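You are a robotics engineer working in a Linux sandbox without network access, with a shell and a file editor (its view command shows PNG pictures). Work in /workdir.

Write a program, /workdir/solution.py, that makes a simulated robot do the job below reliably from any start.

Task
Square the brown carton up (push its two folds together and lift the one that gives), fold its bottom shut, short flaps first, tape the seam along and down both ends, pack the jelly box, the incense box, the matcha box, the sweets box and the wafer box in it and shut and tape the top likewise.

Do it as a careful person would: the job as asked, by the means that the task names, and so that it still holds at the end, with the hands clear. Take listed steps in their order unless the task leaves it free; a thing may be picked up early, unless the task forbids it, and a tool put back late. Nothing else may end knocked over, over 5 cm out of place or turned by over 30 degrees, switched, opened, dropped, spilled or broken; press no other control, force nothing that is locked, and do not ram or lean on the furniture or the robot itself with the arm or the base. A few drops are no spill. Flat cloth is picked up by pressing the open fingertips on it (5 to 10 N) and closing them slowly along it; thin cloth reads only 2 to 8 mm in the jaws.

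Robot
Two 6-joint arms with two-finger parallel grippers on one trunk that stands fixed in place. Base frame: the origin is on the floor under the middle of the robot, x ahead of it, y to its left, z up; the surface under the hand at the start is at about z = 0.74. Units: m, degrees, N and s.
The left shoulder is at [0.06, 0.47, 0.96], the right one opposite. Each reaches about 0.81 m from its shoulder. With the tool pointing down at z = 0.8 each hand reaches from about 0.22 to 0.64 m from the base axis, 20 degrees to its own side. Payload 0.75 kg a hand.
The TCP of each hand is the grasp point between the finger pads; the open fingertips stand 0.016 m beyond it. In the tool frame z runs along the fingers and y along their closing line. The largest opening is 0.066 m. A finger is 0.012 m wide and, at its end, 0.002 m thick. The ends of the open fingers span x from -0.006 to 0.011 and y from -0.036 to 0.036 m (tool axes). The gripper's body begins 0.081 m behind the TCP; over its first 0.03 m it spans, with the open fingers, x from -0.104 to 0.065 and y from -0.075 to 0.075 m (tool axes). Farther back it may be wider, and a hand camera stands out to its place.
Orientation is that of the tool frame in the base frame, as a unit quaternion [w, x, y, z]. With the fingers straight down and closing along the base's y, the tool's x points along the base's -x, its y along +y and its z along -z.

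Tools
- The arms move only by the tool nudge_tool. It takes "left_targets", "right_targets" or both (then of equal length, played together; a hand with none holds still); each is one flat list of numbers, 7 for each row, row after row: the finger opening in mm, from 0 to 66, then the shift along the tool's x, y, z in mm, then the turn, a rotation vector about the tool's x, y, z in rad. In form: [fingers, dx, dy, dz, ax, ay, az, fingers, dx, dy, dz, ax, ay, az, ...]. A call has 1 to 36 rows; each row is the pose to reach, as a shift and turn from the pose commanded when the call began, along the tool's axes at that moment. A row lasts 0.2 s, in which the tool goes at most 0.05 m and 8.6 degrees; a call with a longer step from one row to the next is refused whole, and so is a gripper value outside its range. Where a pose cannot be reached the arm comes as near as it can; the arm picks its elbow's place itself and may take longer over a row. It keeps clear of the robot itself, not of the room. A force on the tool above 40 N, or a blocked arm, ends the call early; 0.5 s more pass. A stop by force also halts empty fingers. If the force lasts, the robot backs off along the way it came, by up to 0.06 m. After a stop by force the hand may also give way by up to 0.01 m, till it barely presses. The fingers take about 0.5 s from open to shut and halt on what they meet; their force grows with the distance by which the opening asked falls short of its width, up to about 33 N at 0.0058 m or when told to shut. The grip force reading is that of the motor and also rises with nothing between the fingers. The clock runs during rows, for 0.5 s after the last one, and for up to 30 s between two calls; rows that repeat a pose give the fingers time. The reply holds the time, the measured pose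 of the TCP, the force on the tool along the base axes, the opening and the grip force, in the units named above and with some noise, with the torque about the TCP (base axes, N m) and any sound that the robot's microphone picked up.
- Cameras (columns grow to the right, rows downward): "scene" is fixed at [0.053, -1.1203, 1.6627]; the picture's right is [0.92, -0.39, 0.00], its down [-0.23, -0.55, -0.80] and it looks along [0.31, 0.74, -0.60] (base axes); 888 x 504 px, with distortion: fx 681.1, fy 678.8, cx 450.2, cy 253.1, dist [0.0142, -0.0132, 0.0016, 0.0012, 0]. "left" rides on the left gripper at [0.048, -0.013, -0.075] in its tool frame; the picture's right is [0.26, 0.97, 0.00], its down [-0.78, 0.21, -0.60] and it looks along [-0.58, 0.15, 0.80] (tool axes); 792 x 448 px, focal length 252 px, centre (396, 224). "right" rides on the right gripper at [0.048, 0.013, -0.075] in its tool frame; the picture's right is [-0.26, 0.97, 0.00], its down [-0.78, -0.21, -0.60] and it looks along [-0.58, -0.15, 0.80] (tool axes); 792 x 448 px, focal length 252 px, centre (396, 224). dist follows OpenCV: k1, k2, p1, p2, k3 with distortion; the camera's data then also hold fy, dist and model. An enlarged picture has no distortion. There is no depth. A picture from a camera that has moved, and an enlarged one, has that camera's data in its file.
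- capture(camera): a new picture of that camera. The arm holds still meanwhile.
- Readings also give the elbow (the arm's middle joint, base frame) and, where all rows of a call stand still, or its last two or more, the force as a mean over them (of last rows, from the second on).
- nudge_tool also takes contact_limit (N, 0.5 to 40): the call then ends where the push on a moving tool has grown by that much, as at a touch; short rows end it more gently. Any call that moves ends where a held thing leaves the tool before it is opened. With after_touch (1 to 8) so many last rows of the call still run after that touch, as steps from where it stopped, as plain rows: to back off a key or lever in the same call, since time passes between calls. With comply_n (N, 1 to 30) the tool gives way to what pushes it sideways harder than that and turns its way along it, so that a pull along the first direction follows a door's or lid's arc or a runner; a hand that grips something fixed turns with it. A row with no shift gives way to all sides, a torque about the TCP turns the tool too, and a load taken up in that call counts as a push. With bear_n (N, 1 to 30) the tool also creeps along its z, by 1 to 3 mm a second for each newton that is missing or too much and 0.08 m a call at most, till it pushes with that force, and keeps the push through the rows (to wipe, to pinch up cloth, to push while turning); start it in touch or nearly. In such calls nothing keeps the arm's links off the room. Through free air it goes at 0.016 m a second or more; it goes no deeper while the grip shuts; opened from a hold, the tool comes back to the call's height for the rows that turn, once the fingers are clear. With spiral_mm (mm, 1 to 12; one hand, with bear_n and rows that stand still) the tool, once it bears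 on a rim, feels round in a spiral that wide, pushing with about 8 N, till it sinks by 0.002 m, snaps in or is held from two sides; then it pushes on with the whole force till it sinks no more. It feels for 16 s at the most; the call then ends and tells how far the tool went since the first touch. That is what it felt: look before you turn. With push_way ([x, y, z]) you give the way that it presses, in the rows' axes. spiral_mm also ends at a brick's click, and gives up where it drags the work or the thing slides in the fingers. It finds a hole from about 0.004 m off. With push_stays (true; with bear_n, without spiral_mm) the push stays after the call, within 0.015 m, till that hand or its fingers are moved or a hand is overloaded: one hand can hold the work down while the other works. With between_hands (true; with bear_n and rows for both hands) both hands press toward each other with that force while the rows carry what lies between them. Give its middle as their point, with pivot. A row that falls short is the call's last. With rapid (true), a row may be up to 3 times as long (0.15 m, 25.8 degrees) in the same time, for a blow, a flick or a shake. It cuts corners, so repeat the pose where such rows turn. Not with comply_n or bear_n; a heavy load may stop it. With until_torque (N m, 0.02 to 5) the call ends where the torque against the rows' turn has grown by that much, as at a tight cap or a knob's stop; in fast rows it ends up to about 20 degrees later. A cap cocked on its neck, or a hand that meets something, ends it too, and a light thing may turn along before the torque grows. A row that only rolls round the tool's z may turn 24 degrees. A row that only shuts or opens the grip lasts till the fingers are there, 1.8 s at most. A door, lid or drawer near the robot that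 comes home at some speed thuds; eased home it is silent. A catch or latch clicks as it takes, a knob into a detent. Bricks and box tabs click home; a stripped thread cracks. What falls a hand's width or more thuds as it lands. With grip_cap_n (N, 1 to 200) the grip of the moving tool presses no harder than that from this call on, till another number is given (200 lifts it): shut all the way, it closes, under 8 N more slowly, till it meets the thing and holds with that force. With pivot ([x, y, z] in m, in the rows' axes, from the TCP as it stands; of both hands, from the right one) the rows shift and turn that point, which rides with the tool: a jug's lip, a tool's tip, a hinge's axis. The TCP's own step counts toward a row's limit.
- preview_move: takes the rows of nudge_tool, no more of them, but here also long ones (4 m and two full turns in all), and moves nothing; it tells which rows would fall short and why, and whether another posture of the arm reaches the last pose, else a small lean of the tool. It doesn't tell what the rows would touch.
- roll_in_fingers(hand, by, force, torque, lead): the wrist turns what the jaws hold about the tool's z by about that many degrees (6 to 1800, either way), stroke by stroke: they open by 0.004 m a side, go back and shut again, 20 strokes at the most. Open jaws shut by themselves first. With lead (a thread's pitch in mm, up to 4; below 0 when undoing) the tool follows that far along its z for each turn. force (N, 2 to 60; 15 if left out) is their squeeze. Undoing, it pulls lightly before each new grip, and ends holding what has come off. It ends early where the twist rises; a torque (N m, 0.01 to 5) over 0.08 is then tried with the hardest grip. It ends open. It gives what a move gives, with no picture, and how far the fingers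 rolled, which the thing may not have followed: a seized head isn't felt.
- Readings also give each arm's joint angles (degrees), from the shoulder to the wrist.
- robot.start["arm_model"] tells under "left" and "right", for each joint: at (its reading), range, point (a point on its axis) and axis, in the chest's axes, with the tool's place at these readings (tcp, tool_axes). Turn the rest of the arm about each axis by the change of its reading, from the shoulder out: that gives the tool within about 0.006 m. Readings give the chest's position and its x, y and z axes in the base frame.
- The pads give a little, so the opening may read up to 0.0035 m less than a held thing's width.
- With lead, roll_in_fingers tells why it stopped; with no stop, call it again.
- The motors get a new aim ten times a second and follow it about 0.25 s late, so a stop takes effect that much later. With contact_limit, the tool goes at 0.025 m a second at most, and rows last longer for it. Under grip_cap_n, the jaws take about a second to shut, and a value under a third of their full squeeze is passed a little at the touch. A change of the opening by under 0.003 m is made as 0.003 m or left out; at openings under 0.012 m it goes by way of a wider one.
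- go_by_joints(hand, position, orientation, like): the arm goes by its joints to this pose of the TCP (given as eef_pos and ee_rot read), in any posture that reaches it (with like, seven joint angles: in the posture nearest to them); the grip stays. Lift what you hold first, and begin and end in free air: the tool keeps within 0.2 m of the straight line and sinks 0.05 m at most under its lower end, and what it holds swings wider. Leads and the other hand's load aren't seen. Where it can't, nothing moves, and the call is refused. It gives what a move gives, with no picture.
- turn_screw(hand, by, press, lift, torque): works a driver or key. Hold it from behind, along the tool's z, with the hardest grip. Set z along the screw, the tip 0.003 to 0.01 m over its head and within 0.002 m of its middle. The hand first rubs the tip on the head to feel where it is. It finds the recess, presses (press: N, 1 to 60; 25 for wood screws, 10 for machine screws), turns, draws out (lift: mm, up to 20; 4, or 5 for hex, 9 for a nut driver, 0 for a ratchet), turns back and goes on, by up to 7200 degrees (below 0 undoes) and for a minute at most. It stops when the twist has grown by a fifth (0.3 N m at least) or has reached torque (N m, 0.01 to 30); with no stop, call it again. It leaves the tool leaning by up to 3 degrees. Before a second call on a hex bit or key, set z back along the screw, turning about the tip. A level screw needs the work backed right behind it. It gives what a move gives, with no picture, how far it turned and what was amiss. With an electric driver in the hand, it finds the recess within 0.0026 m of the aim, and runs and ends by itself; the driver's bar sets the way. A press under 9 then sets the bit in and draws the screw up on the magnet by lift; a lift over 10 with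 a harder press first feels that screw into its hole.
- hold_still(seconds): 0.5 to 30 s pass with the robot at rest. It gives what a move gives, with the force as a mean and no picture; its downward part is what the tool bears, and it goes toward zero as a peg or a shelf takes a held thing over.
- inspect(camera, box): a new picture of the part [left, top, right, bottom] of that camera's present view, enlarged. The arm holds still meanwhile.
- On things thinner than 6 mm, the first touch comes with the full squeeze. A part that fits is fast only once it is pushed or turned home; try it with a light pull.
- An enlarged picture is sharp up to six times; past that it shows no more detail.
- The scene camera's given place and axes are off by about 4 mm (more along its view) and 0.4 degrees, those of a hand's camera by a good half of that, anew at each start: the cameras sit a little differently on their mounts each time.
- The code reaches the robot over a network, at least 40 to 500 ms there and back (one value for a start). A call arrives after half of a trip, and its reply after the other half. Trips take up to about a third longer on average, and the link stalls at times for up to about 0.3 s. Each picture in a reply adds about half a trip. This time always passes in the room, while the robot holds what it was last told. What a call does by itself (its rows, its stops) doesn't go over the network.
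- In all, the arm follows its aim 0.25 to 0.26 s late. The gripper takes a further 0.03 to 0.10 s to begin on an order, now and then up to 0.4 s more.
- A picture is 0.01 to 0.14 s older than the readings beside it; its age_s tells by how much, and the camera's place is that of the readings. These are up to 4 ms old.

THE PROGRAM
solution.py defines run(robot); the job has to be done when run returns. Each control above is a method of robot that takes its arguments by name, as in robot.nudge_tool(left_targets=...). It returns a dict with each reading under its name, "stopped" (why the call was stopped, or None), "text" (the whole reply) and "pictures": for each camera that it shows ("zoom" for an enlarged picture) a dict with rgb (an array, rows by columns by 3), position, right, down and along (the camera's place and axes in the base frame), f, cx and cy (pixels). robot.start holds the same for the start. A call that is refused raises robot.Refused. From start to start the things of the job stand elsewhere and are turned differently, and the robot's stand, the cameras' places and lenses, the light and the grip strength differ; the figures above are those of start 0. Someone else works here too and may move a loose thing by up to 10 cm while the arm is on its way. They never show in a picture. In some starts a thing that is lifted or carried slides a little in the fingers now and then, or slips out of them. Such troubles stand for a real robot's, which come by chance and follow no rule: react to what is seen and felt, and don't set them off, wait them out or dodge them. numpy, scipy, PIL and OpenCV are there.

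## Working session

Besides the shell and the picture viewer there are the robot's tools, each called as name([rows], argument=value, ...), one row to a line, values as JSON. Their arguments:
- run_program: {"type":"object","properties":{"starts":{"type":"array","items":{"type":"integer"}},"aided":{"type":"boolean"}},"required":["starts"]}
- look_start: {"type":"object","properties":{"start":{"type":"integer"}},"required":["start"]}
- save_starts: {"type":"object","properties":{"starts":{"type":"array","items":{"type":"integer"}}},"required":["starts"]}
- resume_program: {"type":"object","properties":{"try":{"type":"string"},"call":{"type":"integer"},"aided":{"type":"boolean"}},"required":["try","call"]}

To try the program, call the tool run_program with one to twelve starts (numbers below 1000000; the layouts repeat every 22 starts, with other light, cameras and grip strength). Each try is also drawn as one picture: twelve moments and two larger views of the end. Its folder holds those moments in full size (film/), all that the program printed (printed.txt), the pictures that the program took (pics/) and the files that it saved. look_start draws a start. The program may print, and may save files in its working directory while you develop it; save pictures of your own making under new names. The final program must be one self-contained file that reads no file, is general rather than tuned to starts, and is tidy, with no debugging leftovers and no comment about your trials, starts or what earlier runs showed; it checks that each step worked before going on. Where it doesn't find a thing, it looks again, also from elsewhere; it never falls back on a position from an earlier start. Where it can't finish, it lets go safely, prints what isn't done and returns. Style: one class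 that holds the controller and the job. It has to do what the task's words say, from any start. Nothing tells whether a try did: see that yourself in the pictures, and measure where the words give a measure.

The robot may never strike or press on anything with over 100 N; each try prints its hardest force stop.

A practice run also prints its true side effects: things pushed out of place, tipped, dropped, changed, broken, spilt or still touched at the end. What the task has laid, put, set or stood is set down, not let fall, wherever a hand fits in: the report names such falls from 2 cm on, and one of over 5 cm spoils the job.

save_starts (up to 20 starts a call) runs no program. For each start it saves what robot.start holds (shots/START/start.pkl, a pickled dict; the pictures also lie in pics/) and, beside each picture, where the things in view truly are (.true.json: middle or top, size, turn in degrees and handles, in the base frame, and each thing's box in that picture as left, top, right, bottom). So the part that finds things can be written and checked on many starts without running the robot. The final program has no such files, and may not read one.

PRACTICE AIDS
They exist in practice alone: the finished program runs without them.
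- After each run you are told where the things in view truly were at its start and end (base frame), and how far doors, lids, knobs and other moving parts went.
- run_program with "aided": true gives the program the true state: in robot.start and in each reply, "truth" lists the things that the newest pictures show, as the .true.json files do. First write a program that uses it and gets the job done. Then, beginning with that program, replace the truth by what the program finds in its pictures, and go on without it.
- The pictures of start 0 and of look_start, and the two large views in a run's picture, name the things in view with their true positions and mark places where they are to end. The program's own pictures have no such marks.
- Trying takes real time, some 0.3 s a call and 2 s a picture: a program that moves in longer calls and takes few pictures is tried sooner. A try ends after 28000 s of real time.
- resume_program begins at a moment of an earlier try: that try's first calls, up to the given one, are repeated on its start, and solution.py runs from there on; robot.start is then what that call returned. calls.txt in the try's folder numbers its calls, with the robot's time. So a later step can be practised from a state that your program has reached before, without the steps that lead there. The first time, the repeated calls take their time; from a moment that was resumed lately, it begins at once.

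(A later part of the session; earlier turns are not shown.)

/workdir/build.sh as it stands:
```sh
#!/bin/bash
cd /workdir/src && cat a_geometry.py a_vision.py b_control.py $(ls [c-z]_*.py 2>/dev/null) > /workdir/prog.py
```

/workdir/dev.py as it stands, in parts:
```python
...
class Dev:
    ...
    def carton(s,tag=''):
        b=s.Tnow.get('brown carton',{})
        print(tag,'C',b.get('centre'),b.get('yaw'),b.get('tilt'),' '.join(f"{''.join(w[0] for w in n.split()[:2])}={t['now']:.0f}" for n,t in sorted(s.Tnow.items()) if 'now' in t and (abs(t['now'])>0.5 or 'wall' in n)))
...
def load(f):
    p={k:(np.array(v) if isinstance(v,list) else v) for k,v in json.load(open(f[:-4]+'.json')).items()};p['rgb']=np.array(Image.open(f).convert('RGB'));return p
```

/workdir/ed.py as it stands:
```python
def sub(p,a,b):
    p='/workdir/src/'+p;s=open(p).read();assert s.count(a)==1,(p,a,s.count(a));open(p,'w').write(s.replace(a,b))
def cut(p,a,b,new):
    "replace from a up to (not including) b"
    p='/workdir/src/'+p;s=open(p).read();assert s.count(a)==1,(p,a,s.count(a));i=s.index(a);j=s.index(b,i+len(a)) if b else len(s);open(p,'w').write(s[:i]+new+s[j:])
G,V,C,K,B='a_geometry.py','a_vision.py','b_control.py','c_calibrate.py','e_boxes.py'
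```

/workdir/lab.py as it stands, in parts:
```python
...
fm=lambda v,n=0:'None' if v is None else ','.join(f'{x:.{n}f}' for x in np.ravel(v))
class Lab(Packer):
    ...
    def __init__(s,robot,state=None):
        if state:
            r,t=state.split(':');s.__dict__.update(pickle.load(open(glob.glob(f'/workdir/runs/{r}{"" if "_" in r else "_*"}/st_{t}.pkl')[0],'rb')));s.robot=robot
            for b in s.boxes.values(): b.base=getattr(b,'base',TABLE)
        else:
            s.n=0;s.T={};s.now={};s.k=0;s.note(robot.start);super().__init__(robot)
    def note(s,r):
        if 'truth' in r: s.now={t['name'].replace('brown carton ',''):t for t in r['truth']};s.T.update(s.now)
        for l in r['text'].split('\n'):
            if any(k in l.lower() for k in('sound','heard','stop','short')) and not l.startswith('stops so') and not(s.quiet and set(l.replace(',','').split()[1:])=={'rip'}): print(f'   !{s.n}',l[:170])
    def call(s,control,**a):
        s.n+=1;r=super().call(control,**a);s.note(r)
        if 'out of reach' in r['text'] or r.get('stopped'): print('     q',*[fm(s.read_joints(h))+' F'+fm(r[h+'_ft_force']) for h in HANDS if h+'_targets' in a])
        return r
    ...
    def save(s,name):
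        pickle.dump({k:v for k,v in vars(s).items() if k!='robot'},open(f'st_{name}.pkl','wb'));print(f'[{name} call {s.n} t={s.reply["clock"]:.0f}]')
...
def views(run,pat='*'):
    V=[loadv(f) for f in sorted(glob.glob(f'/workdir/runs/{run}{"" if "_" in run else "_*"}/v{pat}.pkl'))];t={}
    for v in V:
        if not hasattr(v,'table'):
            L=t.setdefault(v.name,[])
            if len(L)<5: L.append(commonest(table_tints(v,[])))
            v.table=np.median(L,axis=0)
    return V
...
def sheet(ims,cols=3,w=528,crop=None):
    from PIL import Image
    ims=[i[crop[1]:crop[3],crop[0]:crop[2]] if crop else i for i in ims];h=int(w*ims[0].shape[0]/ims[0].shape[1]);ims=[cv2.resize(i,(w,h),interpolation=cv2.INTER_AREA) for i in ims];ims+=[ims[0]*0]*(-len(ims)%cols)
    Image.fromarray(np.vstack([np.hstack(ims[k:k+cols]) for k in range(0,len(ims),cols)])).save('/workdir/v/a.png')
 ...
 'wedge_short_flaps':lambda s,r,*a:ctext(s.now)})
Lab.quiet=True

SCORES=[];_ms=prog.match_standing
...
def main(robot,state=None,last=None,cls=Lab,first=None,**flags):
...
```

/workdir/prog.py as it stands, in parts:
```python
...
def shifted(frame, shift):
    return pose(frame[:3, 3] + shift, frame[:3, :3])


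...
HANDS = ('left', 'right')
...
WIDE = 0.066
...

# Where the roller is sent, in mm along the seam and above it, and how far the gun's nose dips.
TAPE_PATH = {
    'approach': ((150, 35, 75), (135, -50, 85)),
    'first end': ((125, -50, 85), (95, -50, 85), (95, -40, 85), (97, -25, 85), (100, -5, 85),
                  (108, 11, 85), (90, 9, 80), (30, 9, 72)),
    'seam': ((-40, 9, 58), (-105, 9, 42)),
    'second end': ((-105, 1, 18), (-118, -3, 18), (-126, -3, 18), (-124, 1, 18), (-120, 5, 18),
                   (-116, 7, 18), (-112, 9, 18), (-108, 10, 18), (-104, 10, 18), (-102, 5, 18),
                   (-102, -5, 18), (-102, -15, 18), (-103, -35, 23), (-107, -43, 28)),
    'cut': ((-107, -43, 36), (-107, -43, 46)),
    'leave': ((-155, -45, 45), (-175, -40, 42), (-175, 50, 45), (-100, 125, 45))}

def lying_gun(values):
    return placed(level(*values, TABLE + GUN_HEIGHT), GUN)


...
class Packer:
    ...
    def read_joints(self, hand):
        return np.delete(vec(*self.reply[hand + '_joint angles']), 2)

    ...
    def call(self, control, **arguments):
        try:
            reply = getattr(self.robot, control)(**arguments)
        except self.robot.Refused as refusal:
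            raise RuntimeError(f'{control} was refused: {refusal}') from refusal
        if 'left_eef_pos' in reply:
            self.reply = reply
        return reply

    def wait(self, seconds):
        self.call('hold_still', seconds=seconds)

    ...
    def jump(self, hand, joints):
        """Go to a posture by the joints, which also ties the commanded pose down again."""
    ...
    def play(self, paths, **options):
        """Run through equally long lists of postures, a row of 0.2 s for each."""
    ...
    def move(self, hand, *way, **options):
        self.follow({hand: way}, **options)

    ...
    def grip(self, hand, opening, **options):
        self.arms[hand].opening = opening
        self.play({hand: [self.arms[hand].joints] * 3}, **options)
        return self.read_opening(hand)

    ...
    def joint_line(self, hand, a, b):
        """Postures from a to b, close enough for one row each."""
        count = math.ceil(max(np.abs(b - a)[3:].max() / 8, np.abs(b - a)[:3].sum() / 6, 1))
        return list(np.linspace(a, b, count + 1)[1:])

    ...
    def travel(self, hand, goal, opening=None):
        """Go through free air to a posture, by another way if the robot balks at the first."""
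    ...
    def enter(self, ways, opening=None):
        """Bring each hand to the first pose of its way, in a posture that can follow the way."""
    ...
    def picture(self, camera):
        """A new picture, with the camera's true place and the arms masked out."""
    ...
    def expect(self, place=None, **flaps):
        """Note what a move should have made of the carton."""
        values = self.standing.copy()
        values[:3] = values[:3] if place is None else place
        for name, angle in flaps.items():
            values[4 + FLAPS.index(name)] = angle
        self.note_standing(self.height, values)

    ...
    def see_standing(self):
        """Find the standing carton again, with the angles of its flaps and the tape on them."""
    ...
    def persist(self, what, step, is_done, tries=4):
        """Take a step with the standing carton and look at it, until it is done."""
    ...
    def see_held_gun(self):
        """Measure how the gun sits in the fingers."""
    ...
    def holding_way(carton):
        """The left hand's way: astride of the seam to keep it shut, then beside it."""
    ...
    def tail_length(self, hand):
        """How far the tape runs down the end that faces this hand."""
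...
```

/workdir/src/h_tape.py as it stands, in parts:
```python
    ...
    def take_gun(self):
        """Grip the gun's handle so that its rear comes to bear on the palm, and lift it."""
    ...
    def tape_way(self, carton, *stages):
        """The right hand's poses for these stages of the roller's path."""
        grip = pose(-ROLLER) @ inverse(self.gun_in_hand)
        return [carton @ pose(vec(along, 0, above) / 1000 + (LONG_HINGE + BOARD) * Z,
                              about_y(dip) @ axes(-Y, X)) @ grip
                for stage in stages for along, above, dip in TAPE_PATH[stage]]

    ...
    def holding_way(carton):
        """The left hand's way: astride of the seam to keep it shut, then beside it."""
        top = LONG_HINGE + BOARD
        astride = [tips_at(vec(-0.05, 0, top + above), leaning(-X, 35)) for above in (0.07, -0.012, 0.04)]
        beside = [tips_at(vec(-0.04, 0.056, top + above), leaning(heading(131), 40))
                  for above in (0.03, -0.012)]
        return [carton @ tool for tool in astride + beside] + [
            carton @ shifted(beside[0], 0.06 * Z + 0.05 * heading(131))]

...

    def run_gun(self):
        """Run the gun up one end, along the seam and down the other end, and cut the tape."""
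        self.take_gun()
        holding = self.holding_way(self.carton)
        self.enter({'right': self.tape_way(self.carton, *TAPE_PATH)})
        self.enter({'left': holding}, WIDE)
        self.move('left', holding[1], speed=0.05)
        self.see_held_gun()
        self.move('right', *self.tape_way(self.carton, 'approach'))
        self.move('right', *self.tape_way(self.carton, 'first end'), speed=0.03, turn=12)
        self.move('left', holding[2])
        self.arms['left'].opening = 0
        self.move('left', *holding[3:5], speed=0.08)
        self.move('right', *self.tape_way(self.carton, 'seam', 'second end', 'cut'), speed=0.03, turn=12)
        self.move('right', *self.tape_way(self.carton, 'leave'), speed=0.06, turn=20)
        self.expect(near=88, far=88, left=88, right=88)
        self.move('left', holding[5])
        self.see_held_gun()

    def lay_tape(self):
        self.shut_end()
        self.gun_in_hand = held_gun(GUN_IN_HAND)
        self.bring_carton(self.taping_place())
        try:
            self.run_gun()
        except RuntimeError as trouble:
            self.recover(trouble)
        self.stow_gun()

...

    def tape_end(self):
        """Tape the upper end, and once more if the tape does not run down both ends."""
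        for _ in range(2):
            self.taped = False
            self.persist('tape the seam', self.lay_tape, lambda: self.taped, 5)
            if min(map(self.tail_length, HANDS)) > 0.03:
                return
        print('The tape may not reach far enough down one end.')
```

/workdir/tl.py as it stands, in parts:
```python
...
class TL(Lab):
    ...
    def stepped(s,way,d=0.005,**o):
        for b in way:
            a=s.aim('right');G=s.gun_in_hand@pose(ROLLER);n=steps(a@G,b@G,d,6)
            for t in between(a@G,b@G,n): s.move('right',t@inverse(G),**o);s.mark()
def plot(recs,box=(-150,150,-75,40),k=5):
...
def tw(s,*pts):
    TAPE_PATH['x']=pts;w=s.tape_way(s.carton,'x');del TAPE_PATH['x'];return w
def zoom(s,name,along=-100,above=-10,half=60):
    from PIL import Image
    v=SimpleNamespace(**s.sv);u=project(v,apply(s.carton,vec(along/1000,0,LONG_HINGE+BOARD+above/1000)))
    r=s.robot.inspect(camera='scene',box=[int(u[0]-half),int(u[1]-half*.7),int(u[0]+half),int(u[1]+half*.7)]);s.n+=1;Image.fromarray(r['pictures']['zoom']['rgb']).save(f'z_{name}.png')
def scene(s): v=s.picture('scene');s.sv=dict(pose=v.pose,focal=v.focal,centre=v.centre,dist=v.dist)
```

resume_program(try="079_start1", call=331, aided=true)

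```text
start 1: the program ran to its end; ended at 829 s after 50 calls; force stops 0; side effects: gift carton front bottom is still touched; gift gun is still touched; picture: runs/080_start1/film.png
truly, at the start (base frame, m): jelly box middle [0.301, 0.047, 0.756], turned -133.0 degrees; brown carton inside top [0.488, -0.286, 0.818], turned -90.0 degrees; incense box middle [0.416, -0.061, 0.754], turned -78.0 degrees; matcha box middle [0.611, -0.101, 0.759], turned 85.0 degrees; sweets box middle [0.289, -0.074, 0.756], turned -9.0 degrees; wafer box middle [0.509, 0.037, 0.758], turned 106.0 degrees; brown carton back bottom flap middle [0.443, -0.436, 0.751], turned to 0.0 degrees (shut 90.0, open 0.0); brown carton back wall middle [0.532, -0.436, 0.751], turned to 178.0 degrees (shut 90.0, open 0.0); brown carton front bottom flap middle [0.444, -0.286, 0.742], turned to 0.0 degrees (shut 90.0, open 0.0); brown carton left bottom flap middle [0.448, -0.251, 0.748], turned to 0.0 degrees (shut 90.0, open 0.0); brown carton right bottom flap middle [0.447, -0.471, 0.744], turned to -0.0 degrees (shut 90.0, open 0.0); brown carton left wall middle [0.533, -0.251, 0.748], turned to 2.0 degrees (shut 90.0, open 0.0); brown carton right wall middle [0.532, -0.472, 0.744], turned to 2.0 degrees (shut 90.0, open 0.0); brown carton back top flap middle [0.621, -0.437, 0.751], turned to 0.0 degrees (shut 90.0, open 0.0); brown carton front top flap middle [0.622, -0.287, 0.742], turned to 0.0 degrees (shut 90.0, open 0.0); brown carton left top flap middle [0.618, -0.252, 0.748], turned to 0.0 degrees (shut 90.0, open 0.0)
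truly, at the end (base frame, m): brown carton middle [0.433, -0.088, 0.866], turned 141.0 degrees; jelly box middle [0.363, 0.211, 0.756], turned -90.0 degrees; brown carton inside top [0.384, -0.148, 0.911], turned 141.0 degrees; incense box middle [0.502, 0.212, 0.754], turned -91.0 degrees; matcha box middle [0.434, 0.209, 0.759], turned 90.0 degrees; sweets box middle [0.297, 0.212, 0.756], turned 90.0 degrees; wafer box middle [0.569, 0.211, 0.758], turned 90.0 degrees; brown carton front bottom flap middle [0.409, -0.118, 0.918], turned to 89.3 degrees (shut 90.0, open 0.0); brown carton right bottom flap middle [0.323, -0.1, 0.913], turned to 89.7 degrees (shut 90.0, open 0.0); red tape gun middle [0.212, -0.003, 1.0], turned -40.0 degrees; brown carton back bottom flap middle [0.355, -0.173, 0.918], turned to 89.1 degrees (shut 90.0, open 0.0); brown carton right wall middle [0.295, -0.075, 0.866], turned to 87.4 degrees (shut 90.0, open 0.0); brown carton left bottom flap middle [0.44, -0.191, 0.913], turned to 89.7 degrees (shut 90.0, open 0.0); brown carton back wall middle [0.331, -0.203, 0.866], turned to 92.6 degrees (shut 90.0, open 0.0); brown carton front top flap middle [0.433, -0.087, 0.778], turned to -1.5 degrees (shut 90.0, open 0.0); brown carton right top flap middle [0.295, -0.075, 0.782], turned to -0.0 degrees (shut 90.0, open 0.0)
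truly, parts that move: brown carton back bottom flap turns from 90 (shut) to 0 (open) degrees: 0 at the start, 0 to 89.1 on the way, 89.1 at the end; brown carton back wall turns from 90 (shut) to 0 (open) degrees: 178 at the start, 90 to 178 on the way, 92.6 at the end; brown carton front bottom flap turns from 90 (shut) to 0 (open) degrees: 0 at the start, 0 to 89.3 on the way, 89.3 at the end; brown carton left bottom flap turns from 90 (shut) to 0 (open) degrees: 0 at the start, 0 to 89.7 on the way, 89.7 at the end; brown carton right bottom flap turns from 90 (shut) to 0 (open) degrees: -0 at the start, -0 to 89.7 on the way, 89.7 at the end; brown carton left wall turns from 90 (shut) to 0 (open) degrees: 2 at the start, 2 to 90 on the way, 87.4 at the end; brown carton right wall turns from 90 (shut) to 0 (open) degrees: 2 at the start, 2 to 90 on the way, 87.4 at the end; brown carton back top flap turns from 90 (shut) to 0 (open) degrees: 0 at the start, -0.3 to 0 on the way, -0.3 at the end
```

```bash
cd /workdir; python3 -c "
from tl import *
from PIL import Image
r=pickle.load(open('runs/080_start1/rec.pkl','rb'));print(*[f'{fm(x[[8,10,11]])}{h[6:]}'.replace(' rip','r') for x,h,F in r],sep=' | ')
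V=views('080','*left');sheet([v.rgb[:300,130:662] for v in V[::1]][:3]+[np.array(Image.open(f'runs/080_start1/z_{k}.png')) for k in 'abc'],3,500)"; tail -3 runs/080*/log.txt
```

```text
27,12,65 | 18,12,58r | 12,11,55 | 5,12,51 | 1,12,46 | -3,13,42 | -9,13,37 | -17,11,34 | -19,12,30 | -25,13,25 | -30,12,22 | -35,13,17 | -40,13,13 | -47,12,9 | -49,12,14 | -52,13,20 | -56,12,26 | -60,11,32 | -63,13,38 | -62,11,38 | -58,12,38 snap,r | -52,13,38 | -49,11,38r | -45,11,38 | -41,12,38 | -43,11,38 | -49,12,38 | -53,12,38 | -59,12,38 | -63,12,38 | -68,12,38 | -73,12,38 | -78,12,38 | -83,12,38 | -85,12,35 | -86,12,31 | -86,12,27 | -87,11,23 | -87,12,19 | -87,13,15 | -88,11,12 | -87,13,7
   !356 heard: snap, rip
```

View /workdir/v/a.png

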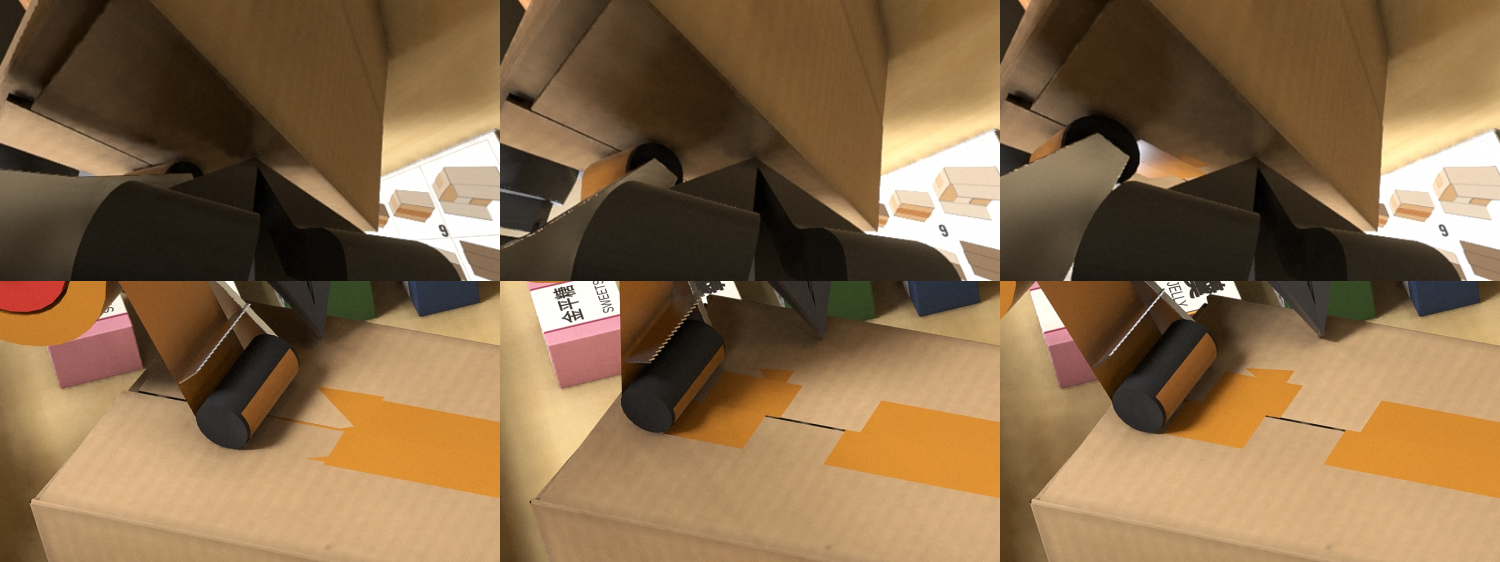

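```bash
cd /workdir
cat > solution.py <<'E'
import sys;sys.path.insert(0,'/workdir')
from tl import *
def run(robot):
    sys.stdout=open('log.txt','w',buffering=1)
    s=TL(robot,'079:top');s.rec=[];o=dict(speed=0.03,turn=12);scene(s)
    def go(*pts,across=0,d=0.008): s.stepped([shifted(t,s.carton[:3,1]*across/1000) for t in tw(s,*pts)],d,**o);s.rec.append(None)
    go((20,4,55),(-5,2,40),(-45,2,40));go((-50,-4,40),(-100,-4,40));zoom(s,'a',-40);go((-75,4,40));go((-75,40,40),d=.05);zoom(s,'b',-40)
    go((95,40,60),across=-50,d=.2);go((95,6,60),across=-50,d=.05)
    go((45,6,55),across=-50);go((40,0,55),(-10,0,50),across=-50);go((-15,-8,50),(-85,-8,30),across=-50);zoom(s,'c',0,half=90)
    go((-50,4,30),across=-50);go((-50,60,40),across=-50,d=.1);zoom(s,'d',0,half=90)
E
cat >> tl.py <<'E'
def brief(run):
    for x in pickle.load(open(glob.glob(f'/workdir/runs/{run}*/rec.pkl')[0],'rb')):
        if x is None: print();continue
        r,h,F=x;print(f'{r[8]:.0f},{r[10]:.0f},{r[11]:.0f}[{r[6]-r[2]:.0f}]{h[6:]}'.replace(' rip','R'),end=' ')
def zooms(run,cols=2,w=600):
    from PIL import Image
    sheet([np.array(Image.open(f)) for f in sorted(glob.glob(f'/workdir/runs/{run}*/z_*.png'))],cols,w)
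E
```

```text
(no output)
```

resume_program(try="079_start1", call=331, aided=true)

```text
start 1: the program ran to its end; ended at 857 s after 68 calls; force stops 0; side effects: gift carton front bottom is still touched; gift gun is still touched; picture: runs/081_start1/film.png
truly, at the start (base frame, m): jelly box middle [0.301, 0.047, 0.756], turned -133.0 degrees; brown carton inside top [0.488, -0.286, 0.818], turned -90.0 degrees; incense box middle [0.416, -0.061, 0.754], turned -78.0 degrees; matcha box middle [0.611, -0.101, 0.759], turned 85.0 degrees; sweets box middle [0.289, -0.074, 0.756], turned -9.0 degrees; wafer box middle [0.509, 0.037, 0.758], turned 106.0 degrees; brown carton back bottom flap middle [0.443, -0.436, 0.751], turned to 0.0 degrees (shut 90.0, open 0.0); brown carton back wall middle [0.532, -0.436, 0.751], turned to 178.0 degrees (shut 90.0, open 0.0); brown carton front bottom flap middle [0.444, -0.286, 0.742], turned to 0.0 degrees (shut 90.0, open 0.0); brown carton left bottom flap middle [0.448, -0.251, 0.748], turned to 0.0 degrees (shut 90.0, open 0.0); brown carton right bottom flap middle [0.447, -0.471, 0.744], turned to -0.0 degrees (shut 90.0, open 0.0); brown carton left wall middle [0.533, -0.251, 0.748], turned to 2.0 degrees (shut 90.0, open 0.0); brown carton right wall middle [0.532, -0.472, 0.744], turned to 2.0 degrees (shut 90.0, open 0.0); brown carton back top flap middle [0.621, -0.437, 0.751], turned to 0.0 degrees (shut 90.0, open 0.0); brown carton front top flap middle [0.622, -0.287, 0.742], turned to 0.0 degrees (shut 90.0, open 0.0); brown carton left top flap middle [0.618, -0.252, 0.748], turned to 0.0 degrees (shut 90.0, open 0.0)
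truly, at the end (base frame, m): brown carton middle [0.433, -0.088, 0.866], turned 141.0 degrees; jelly box middle [0.363, 0.211, 0.756], turned -90.0 degrees; brown carton inside top [0.385, -0.147, 0.911], turned 141.0 degrees; incense box middle [0.502, 0.212, 0.754], turned -91.0 degrees; matcha box middle [0.434, 0.209, 0.759], turned 90.0 degrees; sweets box middle [0.297, 0.212, 0.756], turned 90.0 degrees; wafer box middle [0.569, 0.211, 0.758], turned 90.0 degrees; brown carton front bottom flap middle [0.409, -0.117, 0.918], turned to 89.3 degrees (shut 90.0, open 0.0); brown carton right bottom flap middle [0.324, -0.1, 0.913], turned to 89.7 degrees (shut 90.0, open 0.0); red tape gun middle [0.256, -0.102, 1.102], turned -39.0 degrees; brown carton back bottom flap middle [0.355, -0.173, 0.918], turned to 89.1 degrees (shut 90.0, open 0.0); brown carton right wall middle [0.295, -0.075, 0.866], turned to 87.4 degrees (shut 90.0, open 0.0); brown carton left bottom flap middle [0.44, -0.19, 0.913], turned to 89.7 degrees (shut 90.0, open 0.0); brown carton back wall middle [0.331, -0.203, 0.866], turned to 92.6 degrees (shut 90.0, open 0.0); brown carton right top flap middle [0.295, -0.075, 0.782], turned to -0.0 degrees (shut 90.0, open 0.0); brown carton left wall middle [0.469, -0.216, 0.866], turned to 87.4 degrees (shut 90.0, open 0.0)
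truly, parts that move: brown carton back bottom flap turns from 90 (shut) to 0 (open) degrees: 0 at the start, 0 to 89.1 on the way, 89.1 at the end; brown carton back wall turns from 90 (shut) to 0 (open) degrees: 178 at the start, 92.5 to 178 on the way, 92.6 at the end; brown carton front bottom flap turns from 90 (shut) to 0 (open) degrees: 0 at the start, 0 to 89.3 on the way, 89.3 at the end; brown carton left bottom flap turns from 90 (shut) to 0 (open) degrees: 0 at the start, 0 to 89.7 on the way, 89.7 at the end; brown carton right bottom flap turns from 90 (shut) to 0 (open) degrees: -0 at the start, -0 to 89.7 on the way, 89.7 at the end; brown carton left wall turns from 90 (shut) to 0 (open) degrees: 2 at the start, 2 to 87.5 on the way, 87.4 at the end; brown carton right wall turns from 90 (shut) to 0 (open) degrees: 2 at the start, 2 to 87.5 on the way, 87.4 at the end; brown carton back top flap turns from 90 (shut) to 0 (open) degrees: 0 at the start, 0 to 2 on the way, 2 at the end
```

```bash
cd /workdir; python3 -c "
from tl import *
brief('081');zooms('081',4,400)"
```

```text
33,11,65[3] 33,12,58[4] 29,11,53[5] 25,13,48[5] 20,12,45[6]R 11,11,42[6] 7,12,37[5] -1,12,37[6]R -9,13,37[5] -16,13,37[5]R -25,12,37[5] -34,12,37[5]R 
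-36,12,36[11] -41,11,36[9] -48,13,35[10] -55,13,35[9]R -65,11,36[10] -71,12,36[9]R -79,12,36[9] -86,11,36[9] 
-84,12,36[7] -77,11,36[5] -71,13,36[3] -67,11,37[1]R 
-74,31,40[-12] 
-31,32,44[-10] 10,33,50[-8] snap 53,33,55[-7] 95,31,60[-9] 
101,10,59[5] 
100,11,57[5] 90,12,57[4] 83,11,56[4] 76,12,55[4] 68,12,54[4] 63,12,53[4] 53,11,53[4] 
53,12,52[10] 48,11,51[9] 41,12,49[9] 34,11,49[9] 27,11,49[8] 17,11,48[9] 12,12,47[8] 4,11,47[8] 
3,11,46[11] 3,11,45[14] -1,11,42[12] -10,12,39[11] -19,12,37[11] -27,12,35[10] -35,12,33[9] -45,11,31[9] -53,12,29[9] -60,12,27[8] -69,12,25[8] 
-67,12,25[5] -60,11,25[3] -54,12,25[1] -47,13,25[-2] -41,12,26[-3] 
-51,24,35[-10] -48,53,39[-9] 
```

View /workdir/v/a.png

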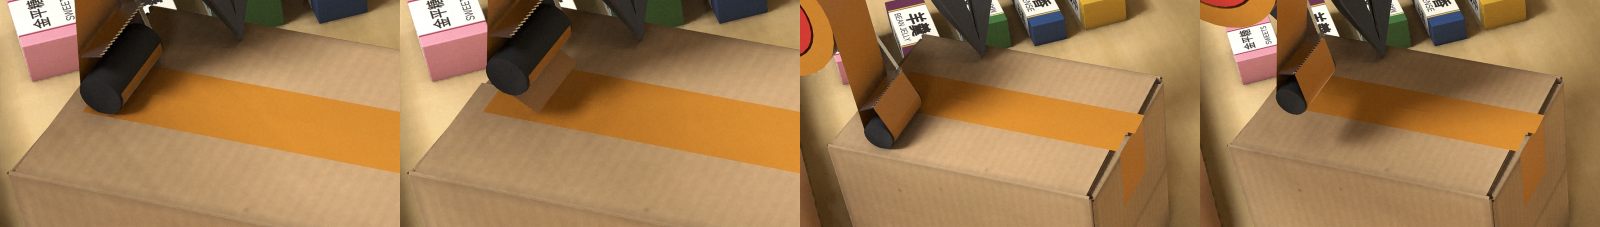

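```bash
cd /workdir
cat > solution.py <<'E'
import sys;sys.path.insert(0,'/workdir')
from tl import *
def run(robot):
    sys.stdout=open('log.txt','w',buffering=1)
    s=TL(robot,'079:near');s.rec=[];o=dict(speed=0.03,turn=12);scene(s)
    def go(*pts,d=0.007): s.stepped(tw(s,*pts),d,**o);s.rec.append(None)
    holding=s.holding_way(s.carton)
    s.move('right',*tw(s,(125,-50,85),(87,-50,85)),**o)
    go((87,-5,85),(90,5,85));go((100,14,85),(100,17,83),(85,12,80),(75,2,78));go((30,1,72),d=.012)
    s.move('left',holding[2]);s.arms['left'].opening=0;s.move('left',holding[3],shifted(holding[4],-0.008*Z),speed=0.08)
    go((-40,0,50),(-95,-2,22),d=.016);go((-118,-4,18),(-126,-3,18));go((-120,5,18),(-110,10,18),(-102,8,18));go((-100,-15,18),(-102,-55,25))
    go((-135,-58,25),(-185,-50,30),d=.005);zoom(s,'a',-100);s.move('right',*tw(s,(-175,50,45),(-100,125,45)),speed=.06);s.move('left',holding[5]);s.see_held_gun();zoom(s,'b',0,half=100);s.see_standing();s.tail_length('left')
E
```

```text
(no output)
```

resume_program(try="079_start1", call=290, aided=true)

```text
start 1: the program ran to its end; ended at 868 s after 93 calls; force stops 0; side effects: gift gun is still touched; picture: runs/082_start1/film.png
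truly, at the start (base frame, m): jelly box middle [0.301, 0.047, 0.756], turned -133.0 degrees; brown carton inside top [0.488, -0.286, 0.818], turned -90.0 degrees; incense box middle [0.416, -0.061, 0.754], turned -78.0 degrees; matcha box middle [0.611, -0.101, 0.759], turned 85.0 degrees; sweets box middle [0.289, -0.074, 0.756], turned -9.0 degrees; wafer box middle [0.509, 0.037, 0.758], turned 106.0 degrees; brown carton back bottom flap middle [0.443, -0.436, 0.751], turned to 0.0 degrees (shut 90.0, open 0.0); brown carton back wall middle [0.532, -0.436, 0.751], turned to 178.0 degrees (shut 90.0, open 0.0); brown carton front bottom flap middle [0.444, -0.286, 0.742], turned to 0.0 degrees (shut 90.0, open 0.0); brown carton left bottom flap middle [0.448, -0.251, 0.748], turned to 0.0 degrees (shut 90.0, open 0.0); brown carton right bottom flap middle [0.447, -0.471, 0.744], turned to -0.0 degrees (shut 90.0, open 0.0); brown carton left wall middle [0.533, -0.251, 0.748], turned to 2.0 degrees (shut 90.0, open 0.0); brown carton right wall middle [0.532, -0.472, 0.744], turned to 2.0 degrees (shut 90.0, open 0.0); brown carton back top flap middle [0.621, -0.437, 0.751], turned to 0.0 degrees (shut 90.0, open 0.0); brown carton front top flap middle [0.622, -0.287, 0.742], turned to 0.0 degrees (shut 90.0, open 0.0); brown carton left top flap middle [0.618, -0.252, 0.748], turned to 0.0 degrees (shut 90.0, open 0.0)
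truly, at the end (base frame, m): brown carton middle [0.435, -0.072, 0.866], turned 147.0 degrees; jelly box middle [0.363, 0.211, 0.756], turned -90.0 degrees; brown carton inside top [0.393, -0.136, 0.911], turned 147.0 degrees; incense box middle [0.502, 0.212, 0.754], turned -91.0 degrees; matcha box middle [0.434, 0.209, 0.759], turned 90.0 degrees; sweets box middle [0.297, 0.212, 0.756], turned 90.0 degrees; wafer box middle [0.569, 0.211, 0.758], turned 90.0 degrees; red tape gun middle [0.227, -0.303, 1.229], turned -52.0 degrees; brown carton right wall middle [0.297, -0.073, 0.866], turned to 87.5 degrees (shut 90.0, open 0.0); brown carton right bottom flap middle [0.328, -0.095, 0.913], turned to 90.0 degrees (shut 90.0, open 0.0); brown carton right top flap middle [0.297, -0.073, 0.782], turned to -0.0 degrees (shut 90.0, open 0.0); brown carton back bottom flap middle [0.367, -0.165, 0.917], turned to 90.2 degrees (shut 90.0, open 0.0); brown carton front bottom flap middle [0.414, -0.103, 0.917], turned to 90.3 degrees (shut 90.0, open 0.0); brown carton back wall middle [0.346, -0.197, 0.866], turned to 92.5 degrees (shut 90.0, open 0.0); brown carton front top flap middle [0.434, -0.072, 0.778], turned to 1.5 degrees (shut 90.0, open 0.0); brown carton back top flap middle [0.346, -0.196, 0.778], turned to 0.5 degrees (shut 90.0, open 0.0)
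truly, parts that move: brown carton back bottom flap turns from 90 (shut) to 0 (open) degrees: 0 at the start, 0 to 90.3 on the way, 90.2 at the end; brown carton back wall turns from 90 (shut) to 0 (open) degrees: 178 at the start, 90 to 178 on the way, 92.5 at the end; brown carton front bottom flap turns from 90 (shut) to 0 (open) degrees: 0 at the start, 0 to 90.3 on the way, 90.3 at the end; brown carton left bottom flap turns from 90 (shut) to 0 (open) degrees: 0 at the start, 0 to 90 on the way, 90 at the end; brown carton right bottom flap turns from 90 (shut) to 0 (open) degrees: -0 at the start, -0 to 90 on the way, 90 at the end; brown carton left wall turns from 90 (shut) to 0 (open) degrees: 2 at the start, 2 to 90 on the way, 87.5 at the end; brown carton right wall turns from 90 (shut) to 0 (open) degrees: 2 at the start, 2 to 90 on the way, 87.5 at the end; brown carton back top flap turns from 90 (shut) to 0 (open) degrees: 0 at the start, -0.3 to 0.5 on the way, 0.5 at the end
```

```bash
cd /workdir; tail -5 runs/082*/log.txt; python3 -c "
from tl import *
brief('082');r=[x for x in pickle.load(open('runs/082_start1/rec.pkl','rb')) if x];plot([r],(-190,150,-85,30),4);print([f'{x[0][9]:.0f}/{x[0][12]:.0f}' for x in r[::5]])"
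```

```text
   !365 heard: snap
#370 see_held_gun H -20,-6,-28 th 47.7 a -2.5 o 22.0 est -21,0,-30 44.5
   low score 30
#381 true 391,-134,-33,88,90,90,90,90 err 3,3,-0,-1,-47,-2,6,69 score 139  
#383 tail_length left 22
128,-56,77[-11] 128,-50,77[-12]R 129,-44,76[-12] 127,-37,77[-11]R 128,-31,77[-12] 128,-25,76[-12] 128,-18,76[-12]R 126,-12,77[-10] 126,-6,77[-10] 
124,2,78[-6] 122,7,80[-4] 119,8,79[-7] 117,8,78[-6] 111,10,76[-2]R 111,10,75[-1] 111,10,73[2] 92,11,76[5]R 89,10,75[9] 
77,10,74[9] 67,10,72[9]R 55,10,71[9]R 46,10,69[9] 
28,10,65[8]R 18,11,60[8]R 4,11,55[7]R -11,12,51[7] -26,11,47[7]R -39,11,41[6]R -50,11,36[6] -61,12,30[5]R -74,11,25[5]R -86,11,19[5] 
-92,11,18[5]R -99,10,17[6] -105,11,16[6] -111,12,15[6] -122,2,17[-1] -125,-2,18[-4] 
-125,-3,18[-8] -125,-4,18[-12] -124,-3,19[-12]R -126,-2,20[-12] -120,4,19[-6]R -121,3,20[-5] 
-120,2,19[1] -120,4,19[5] -121,3,18[11] -121,2,17[14] -120,3,16[17] -120,4,15[20] -120,3,15[23] -120,3,15[23] -120,4,14[28] -121,3,15[33] 
-120,4,14[33] -121,2,14[31] -133,-66,28[-7] -136,-68,29[-7] -141,-68,29[-7] -145,-69,29[-7] -150,-69,29[-7] -155,-69,29[-7] -160,-68,30[-7] -164,-66,30[-7] -167,-65,30[-7] -174,-66,31[-7] -178,-64,31[-7] -183,-63,32[-7] -188,-64,33[-7] -193,-63,33[-7] -197,-61,33[-7] snap -202,-62,34[-7] ['-2/0', '-1/-0', '3/-0', '4/-0', '1/-0', '4/2', '5/2', '3/2', '2/2', '2/8', '3/9', '6/10', '-11/10', '-9/10', '-7/10']
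```

View /workdir/v/a.png

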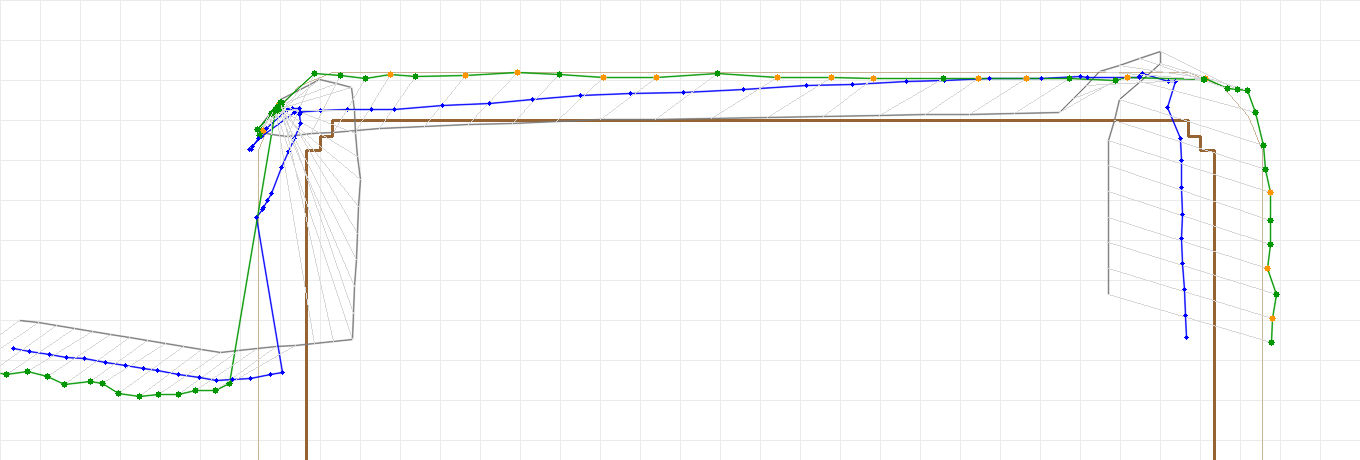

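```bash
cd /workdir
python3 - <<'E'
from ed import *
cut(G,"# Where the roller is sent","\n\ndef lying_gun",'''# Where the roller is sent, in mm along the seam and above it, and how far the gun's nose dips.
# The path lies inside the carton by as much as the arm has to give to press the tape on.
TAPE_PATH = {
    'approach': ((150, 35, 75), (135, -52, 85)),
    'first end': ((125, -52, 85), (87, -52, 85), (87, -5, 85), (90, 5, 85), (100, 14, 85),
                  (100, 17, 83), (85, 12, 80), (75, 2, 78), (30, 1, 72)),
    'seam': ((-40, 0, 50), (-95, -3, 22), (-110, -10, 18), (-123, -12, 18)),
    'second end': ((-134, -3, 18), (-112, -1, 18), (-103, -3, 18), (-102, -55, 25)),
    'leave': ((-135, -55, 25), (-175, -45, 35), (-175, 50, 45), (-100, 125, 45))}
''')
sub(C,"        self.taped = False\n","        self.taped, self.sounds = False, []\n")
sub(C,"""            self.reply = reply
        return reply
""","""            self.reply = reply
        for heard in re.findall(r'heard: (.*)', reply['text']):
            self.sounds += heard.split(', ')
        return reply
""")
H='h_tape.py'
cut(H,"    def run_gun","    def lay_tape",'''    def roll_tape(self, stage):
        """Take the roller through a stage, and give the sounds that the tape made."""
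        self.sounds = []
        self.move('right', *self.tape_way(self.carton, stage), speed=0.03, turn=12)
        return self.sounds

    def run_gun(self):
        """Run the gun up one end, along the seam and down the other end, and part the tape."""
        self.take_gun()
        holding = self.holding_way(self.carton)
        self.enter({'right': self.tape_way(self.carton, *TAPE_PATH)})
        self.enter({'left': holding}, WIDE)
        self.move('left', holding[1], speed=0.05)
        self.see_held_gun()
        self.move('right', *self.tape_way(self.carton, 'approach'))
        heard = [self.roll_tape('first end')]
        self.move('left', holding[2])
        self.arms['left'].opening = 0
        self.move('left', *holding[3:5], speed=0.08)
        heard += [self.roll_tape('seam'), self.roll_tape('second end')]
        self.one_strip = all('rip' in sounds and 'snap' not in sounds for sounds in heard)
        self.move('right', *self.tape_way(self.carton, 'leave'), speed=0.06, turn=20)
        self.expect(near=88, far=88, left=88, right=88)
        self.move('left', holding[5])
        self.see_held_gun()

''')
sub(H,"for above in (0.03, -0.012)]","for above in (0.03, -0.018)]")
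cut(H,"    def tape_end","",'''    def tape_end(self):
        """Tape the upper end, and again if no single strip runs from one end down the other."""
        for _ in range(3):
            self.taped = self.one_strip = False
            self.persist('tape the seam', self.lay_tape, lambda: self.taped, 5)
            if self.one_strip and min(map(self.tail_length, HANDS)) > 0.03:
                return
        print('The tape may not reach far enough down one end.')
''')
sub(C,"self.taped, self.sounds = False, []","self.taped, self.one_strip, self.sounds = False, False, []")
s=open('lab.py').read()
s=s.replace("s.n+=1;r=super().call(control,**a);s.note(r)\n","""s.n+=1
        try: r=super().call(control,**a)
        except RuntimeError:
            if 'like' in a: print('   refused',s.n,a['hand'],fm(s.read_joints(a['hand'])),'->',fm(np.delete(a['like'],2)),'at',fm(s.reply[a['hand']+'_eef_pos'],3),'->',fm(a['position'],3))
            raise
        s.note(r)
""").replace("s.robot=robot\n","s.robot=robot;s.sounds=[]\n").replace("Lab.quiet=True","Lab.quiet=True\ntraced(Lab,{'roll_tape':lambda s,r,n:n+' '+''.join(x[0] for x in r)})")
open('lab.py','w').write(s)
E
./build.sh; cat > solution.py <<'E'
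import sys;sys.path.insert(0,'/workdir')
from lab import *
class T(Lab):
    def tape_end(s):
        for _ in range(3): super().tape_end()
def run(robot): main(robot,'078_start1:shut2',cls=T)
E
```

```text
(no output)
```

resume_program(try="078_start1", call=537, aided=true)

```text
start 1: the program ran to its end; ended at 1720 s after 160 calls; force stops 0; side effects: none; picture: runs/083_start1/film.png
truly, at the start (base frame, m): jelly box middle [0.301, 0.047, 0.756], turned -133.0 degrees; brown carton inside top [0.488, -0.286, 0.818], turned -90.0 degrees; incense box middle [0.416, -0.061, 0.754], turned -78.0 degrees; matcha box middle [0.611, -0.101, 0.759], turned 85.0 degrees; sweets box middle [0.289, -0.074, 0.756], turned -9.0 degrees; wafer box middle [0.509, 0.037, 0.758], turned 106.0 degrees; brown carton back bottom flap middle [0.443, -0.436, 0.751], turned to 0.0 degrees (shut 90.0, open 0.0); brown carton back wall middle [0.532, -0.436, 0.751], turned to 178.0 degrees (shut 90.0, open 0.0); brown carton front bottom flap middle [0.444, -0.286, 0.742], turned to 0.0 degrees (shut 90.0, open 0.0); brown carton left bottom flap middle [0.448, -0.251, 0.748], turned to 0.0 degrees (shut 90.0, open 0.0); brown carton right bottom flap middle [0.447, -0.471, 0.744], turned to -0.0 degrees (shut 90.0, open 0.0); brown carton left wall middle [0.533, -0.251, 0.748], turned to 2.0 degrees (shut 90.0, open 0.0); brown carton right wall middle [0.532, -0.472, 0.744], turned to 2.0 degrees (shut 90.0, open 0.0); brown carton back top flap middle [0.621, -0.437, 0.751], turned to 0.0 degrees (shut 90.0, open 0.0); brown carton front top flap middle [0.622, -0.287, 0.742], turned to 0.0 degrees (shut 90.0, open 0.0); brown carton left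 top flap middle [0.618, -0.252, 0.748], turned to 0.0 degrees (shut 90.0, open 0.0)
truly, at the end (base frame, m): brown carton middle [0.338, -0.202, 0.792], turned 142.0 degrees; brown carton front top flap middle [0.361, -0.173, 0.844], turned to 89.4 degrees (shut 90.0, open 0.0); brown carton left top flap middle [0.442, -0.187, 0.841], turned to 90.0 degrees (shut 90.0, open 0.0); brown carton left wall middle [0.473, -0.21, 0.794], turned to 89.6 degrees (shut 90.0, open 0.0); red tape gun middle [0.486, -0.668, 0.769], turned 0.0 degrees; brown carton back top flap middle [0.408, -0.111, 0.846], turned to 90.3 degrees (shut 90.0, open 0.0); brown carton right top flap middle [0.327, -0.096, 0.841], turned to 90.0 degrees (shut 90.0, open 0.0)
truly, parts that move: brown carton back bottom flap turns from 90 (shut) to 0 (open) degrees: 0 at the start, 0 to 88.6 on the way, 88.6 at the end; brown carton back wall turns from 90 (shut) to 0 (open) degrees: 178 at the start, 90 to 178 on the way, 90.4 at the end; brown carton front bottom flap turns from 90 (shut) to 0 (open) degrees: 0 at the start, 0 to 88.5 on the way, 88.5 at the end; brown carton left bottom flap turns from 90 (shut) to 0 (open) degrees: 0 at the start, 0 to 89.6 on the way, 89.6 at the end; brown carton right bottom flap turns from 90 (shut) to 0 (open) degrees: -0 at the start, -0 to 89.6 on the way, 89.6 at the end; brown carton left wall turns from 90 (shut) to 0 (open) degrees: 2 at the start, 2 to 90 on the way, 89.6 at the end; brown carton right wall turns from 90 (shut) to 0 (open) degrees: 2 at the start, 2 to 90 on the way, 89.6 at the end; brown carton back top flap turns from 90 (shut) to 0 (open) degrees: 0 at the start, -49.9 to 90.3 on the way, 90.3 at the end
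Not done: taping the top | troubles 5 cpu 29
```

```bash
cd /workdir; cut -c1-150 runs/083*/log.txt; grep -A2 -B6 -n refused runs/078_start6/calls.txt | head
```

```text
#551 true 384,-143,-40,90,53,88,52,87 err 2,2,0,-1,-2,1,2,2 score 302  
#565 see_held_gun H -24,3,-30 th 44.4 a 0.5 o 21.7 est -21,0,-30 44.4
   refused 567 right -24,5,122,-76,-12,-90 -> 2,-0,110,-33,12,-64 at 0.520,-0.631,0.960 -> 0.573,-0.472,1.062
   refused 568 right -24,5,122,-76,-12,-90 -> 2,-0,110,-33,12,-64 at 0.520,-0.631,0.960 -> 0.573,-0.472,1.062
   refused 569 right -24,5,122,-76,-12,-90 -> 2,-0,110,-33,12,-64 at 0.520,-0.631,0.960 -> 0.573,-0.472,1.062
Trouble: go_by_joints was refused: it found no way there; nothing moved
#575 put_gun_back 
#579 true 384,-143,-40,90,53,88,52,87 err 2,1,-0,-1,-2,1,3,3 score 280  
#589 see_held_gun H -23,3,-30 th 44.5 a 0.8 o 21.7 est -22,0,-30 44.9
   refused 591 right -24,4,123,-76,-12,-90 -> 2,-1,110,-33,12,-64 at 0.517,-0.628,0.961 -> 0.572,-0.471,1.062
   refused 592 right -24,4,123,-76,-12,-90 -> 2,-1,110,-33,12,-64 at 0.517,-0.628,0.961 -> 0.572,-0.471,1.062
   refused 593 right -24,4,123,-76,-12,-90 -> 2,-1,110,-33,12,-64 at 0.517,-0.628,0.961 -> 0.572,-0.471,1.062
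Trouble: go_by_joints was refused: it found no way there; nothing moved
#599 put_gun_back 
#605 true 384,-143,-40,90,53,88,52,87 err 2,1,0,-1,-2,1,2,2 score 296  
#616 see_held_gun H -24,3,-30 th 44.7 a 1.3 o 21.7 est -22,0,-30 45.2
#621 see_held_gun H -19,-1,-32 th 44.3 a 0.8 o 21.7 est -21,0,-31 44.6
   !623 heard: rip, snap, rip, rip, rip
#624 roll_tape first end rsrrrr
   !628 heard: snap, rip
#628 roll_tape seam rrrrrrsr
   !629 heard: rip, rip, snap, rip
#629 roll_tape second end rrsr
   !630 heard: snap
#632 see_held_gun H -17,-5,-29 th 44.8 a -2.3 o 22.0 est -21,0,-31 44.6
#639 put_gun_back 
#643 true 385,-141,-38,90,89,90,90,90 err 2,3,0,0,-32,-2,-17,17 score 233  
#653 see_held_gun H -23,3,-30 th 43.8 a 0.3 o 21.7 est -21,0,-31 43.8
   refused 655 right -24,6,122,-77,-12,-90 -> -1,1,110,-38,9,-69 at 0.523,-0.634,0.962 -> 0.580,-0.503,1.056
   refused 656 right -24,6,122,-77,-12,-90 -> -1,1,110,-38,9,-69 at 0.523,-0.634,0.962 -> 0.580,-0.503,1.056
   refused 657 right -24,6,122,-77,-12,-90 -> -1,1,110,-38,9,-69 at 0.523,-0.634,0.962 -> 0.580,-0.503,1.056
Trouble: go_by_joints was refused: it found no way there; nothing moved
#663 put_gun_back 
#667 true 385,-141,-38,90,89,90,90,90 err 2,1,-0,-0,-40,-8,-41,-6 score 182  
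#677 see_held_gun H -23,3,-30 th 44.5 a 0.9 o 21.7 est -21,0,-30 44.8
   refused 679 right -20,6,119,-69,-9,-87 -> 2,1,108,-32,12,-66 at 0.543,-0.617,0.975 -> 0.580,-0.473,1.063
   refused 680 right -20,6,119,-69,-9,-87 -> 2,1,108,-32,12,-66 at 0.543,-0.617,0.975 -> 0.580,-0.473,1.063
   refused 681 right -20,6,119,-69,-9,-87 -> 2,1,108,-32,12,-66 at 0.543,-0.617,0.975 -> 0.580,-0.473,1.063
Trouble: go_by_joints was refused: it found no way there; nothing moved
#687 put_gun_back 
#693 true 385,-141,-38,90,89,90,90,90 err 2,1,0,-1,-40,-2,-42,-0 score 169  
Trouble: could not tape the seam
Not done: taping the top
```

```bash
cd /workdir; ls runs/083_start1/ | tr '\n' ' '; python3 -c "
from lab import *
V=[v for v in views('083','06[34]*') if v.call>639][:2];sheet([v.rgb[:300,130:662] for v in V],2,532)"
```

```text
calls.txt film film.png log.txt pics printed.txt solution.py v0548_left.pkl v0551_right.pkl v0558_right.pkl v0560_right.pkl v0565_right.pkl v0577_left.pkl v0579_right.pkl v0582_right.pkl v0584_right.pkl v0589_right.pkl v0601_left.pkl v0605_right.pkl v0609_right.pkl v0611_right.pkl v0616_right.pkl v0621_right.pkl v0632_right.pkl v0641_left.pkl v0643_right.pkl v0646_right.pkl v0648_right.pkl v0653_right.pkl v0665_left.pkl v0667_right.pkl v0670_right.pkl v0672_right.pkl v0677_right.pkl v0689_left.pkl v0693_right.pkl 
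```

View /workdir/v/a.png

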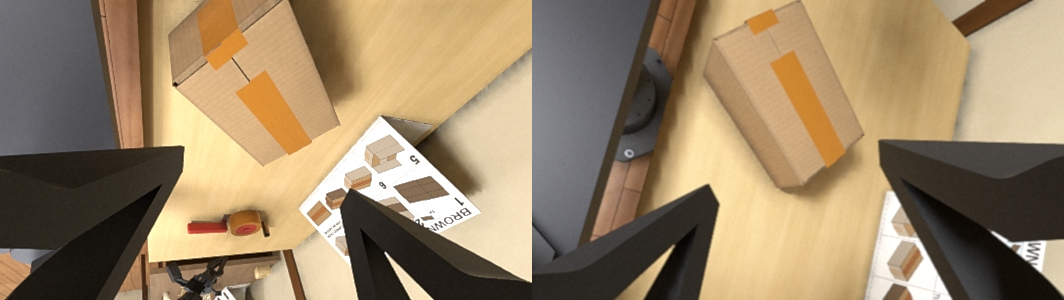

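```bash
cd /workdir
cat > solution.py <<'E'
import sys;sys.path.insert(0,'/workdir')
from tl import *
class T(TL):
    def run_route(s,hand,corners):
        path=[q for a,b in zip(corners,corners[1:]) for q in s.joint_line(hand,a,b)];s.play({hand:path+corners[-1:]})
        d=s.read_joints(hand)-corners[-1];print('rows',hand[0],'cross' if min(q[4] for q in corners)*max(q[4] for q in corners)<0 else '',fm(d))
        if np.abs(d).max()>8 or not s.arms[hand].exact: s.jump(hand,corners[-1])
        if not s.arms[hand].load: s.grip(hand,s.arms[hand].opening)
    def run_gun(s):
        for h in HANDS:
            for q in((0,-25,100,60,-40,20),(10,-30,110,-50,30,-60),(0,-20,90,100,-20,90),(0,-25,100,-10,50,0)): s.travel(h,vec(*q))
        s.take_gun();holding=s.holding_way(s.carton)
        s.enter({'right':s.tape_way(s.carton,*TAPE_PATH)});s.enter({'left':holding},WIDE);s.move('left',holding[1],speed=0.05);s.see_held_gun()
        s.move('right',*s.tape_way(s.carton,'approach'));s.picture('scene');s.save('near');s.rec=[];o=dict(speed=0.03,turn=12)
        def go(st,d): s.stepped(s.tape_way(s.carton,st),d,**o);s.rec.append(None);print(st,fm(s.read_joints('right')))
        go('first end',.012)
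        s.move('left',holding[2]);s.arms['left'].opening=0;s.move('left',*holding[3:5],speed=0.08);s.save('top')
        go('seam',.012);go('second end',.008);raise SystemError
def run(robot): main(robot,'078_start1:shut2',cls=T)
E
```

```text
(no output)
```

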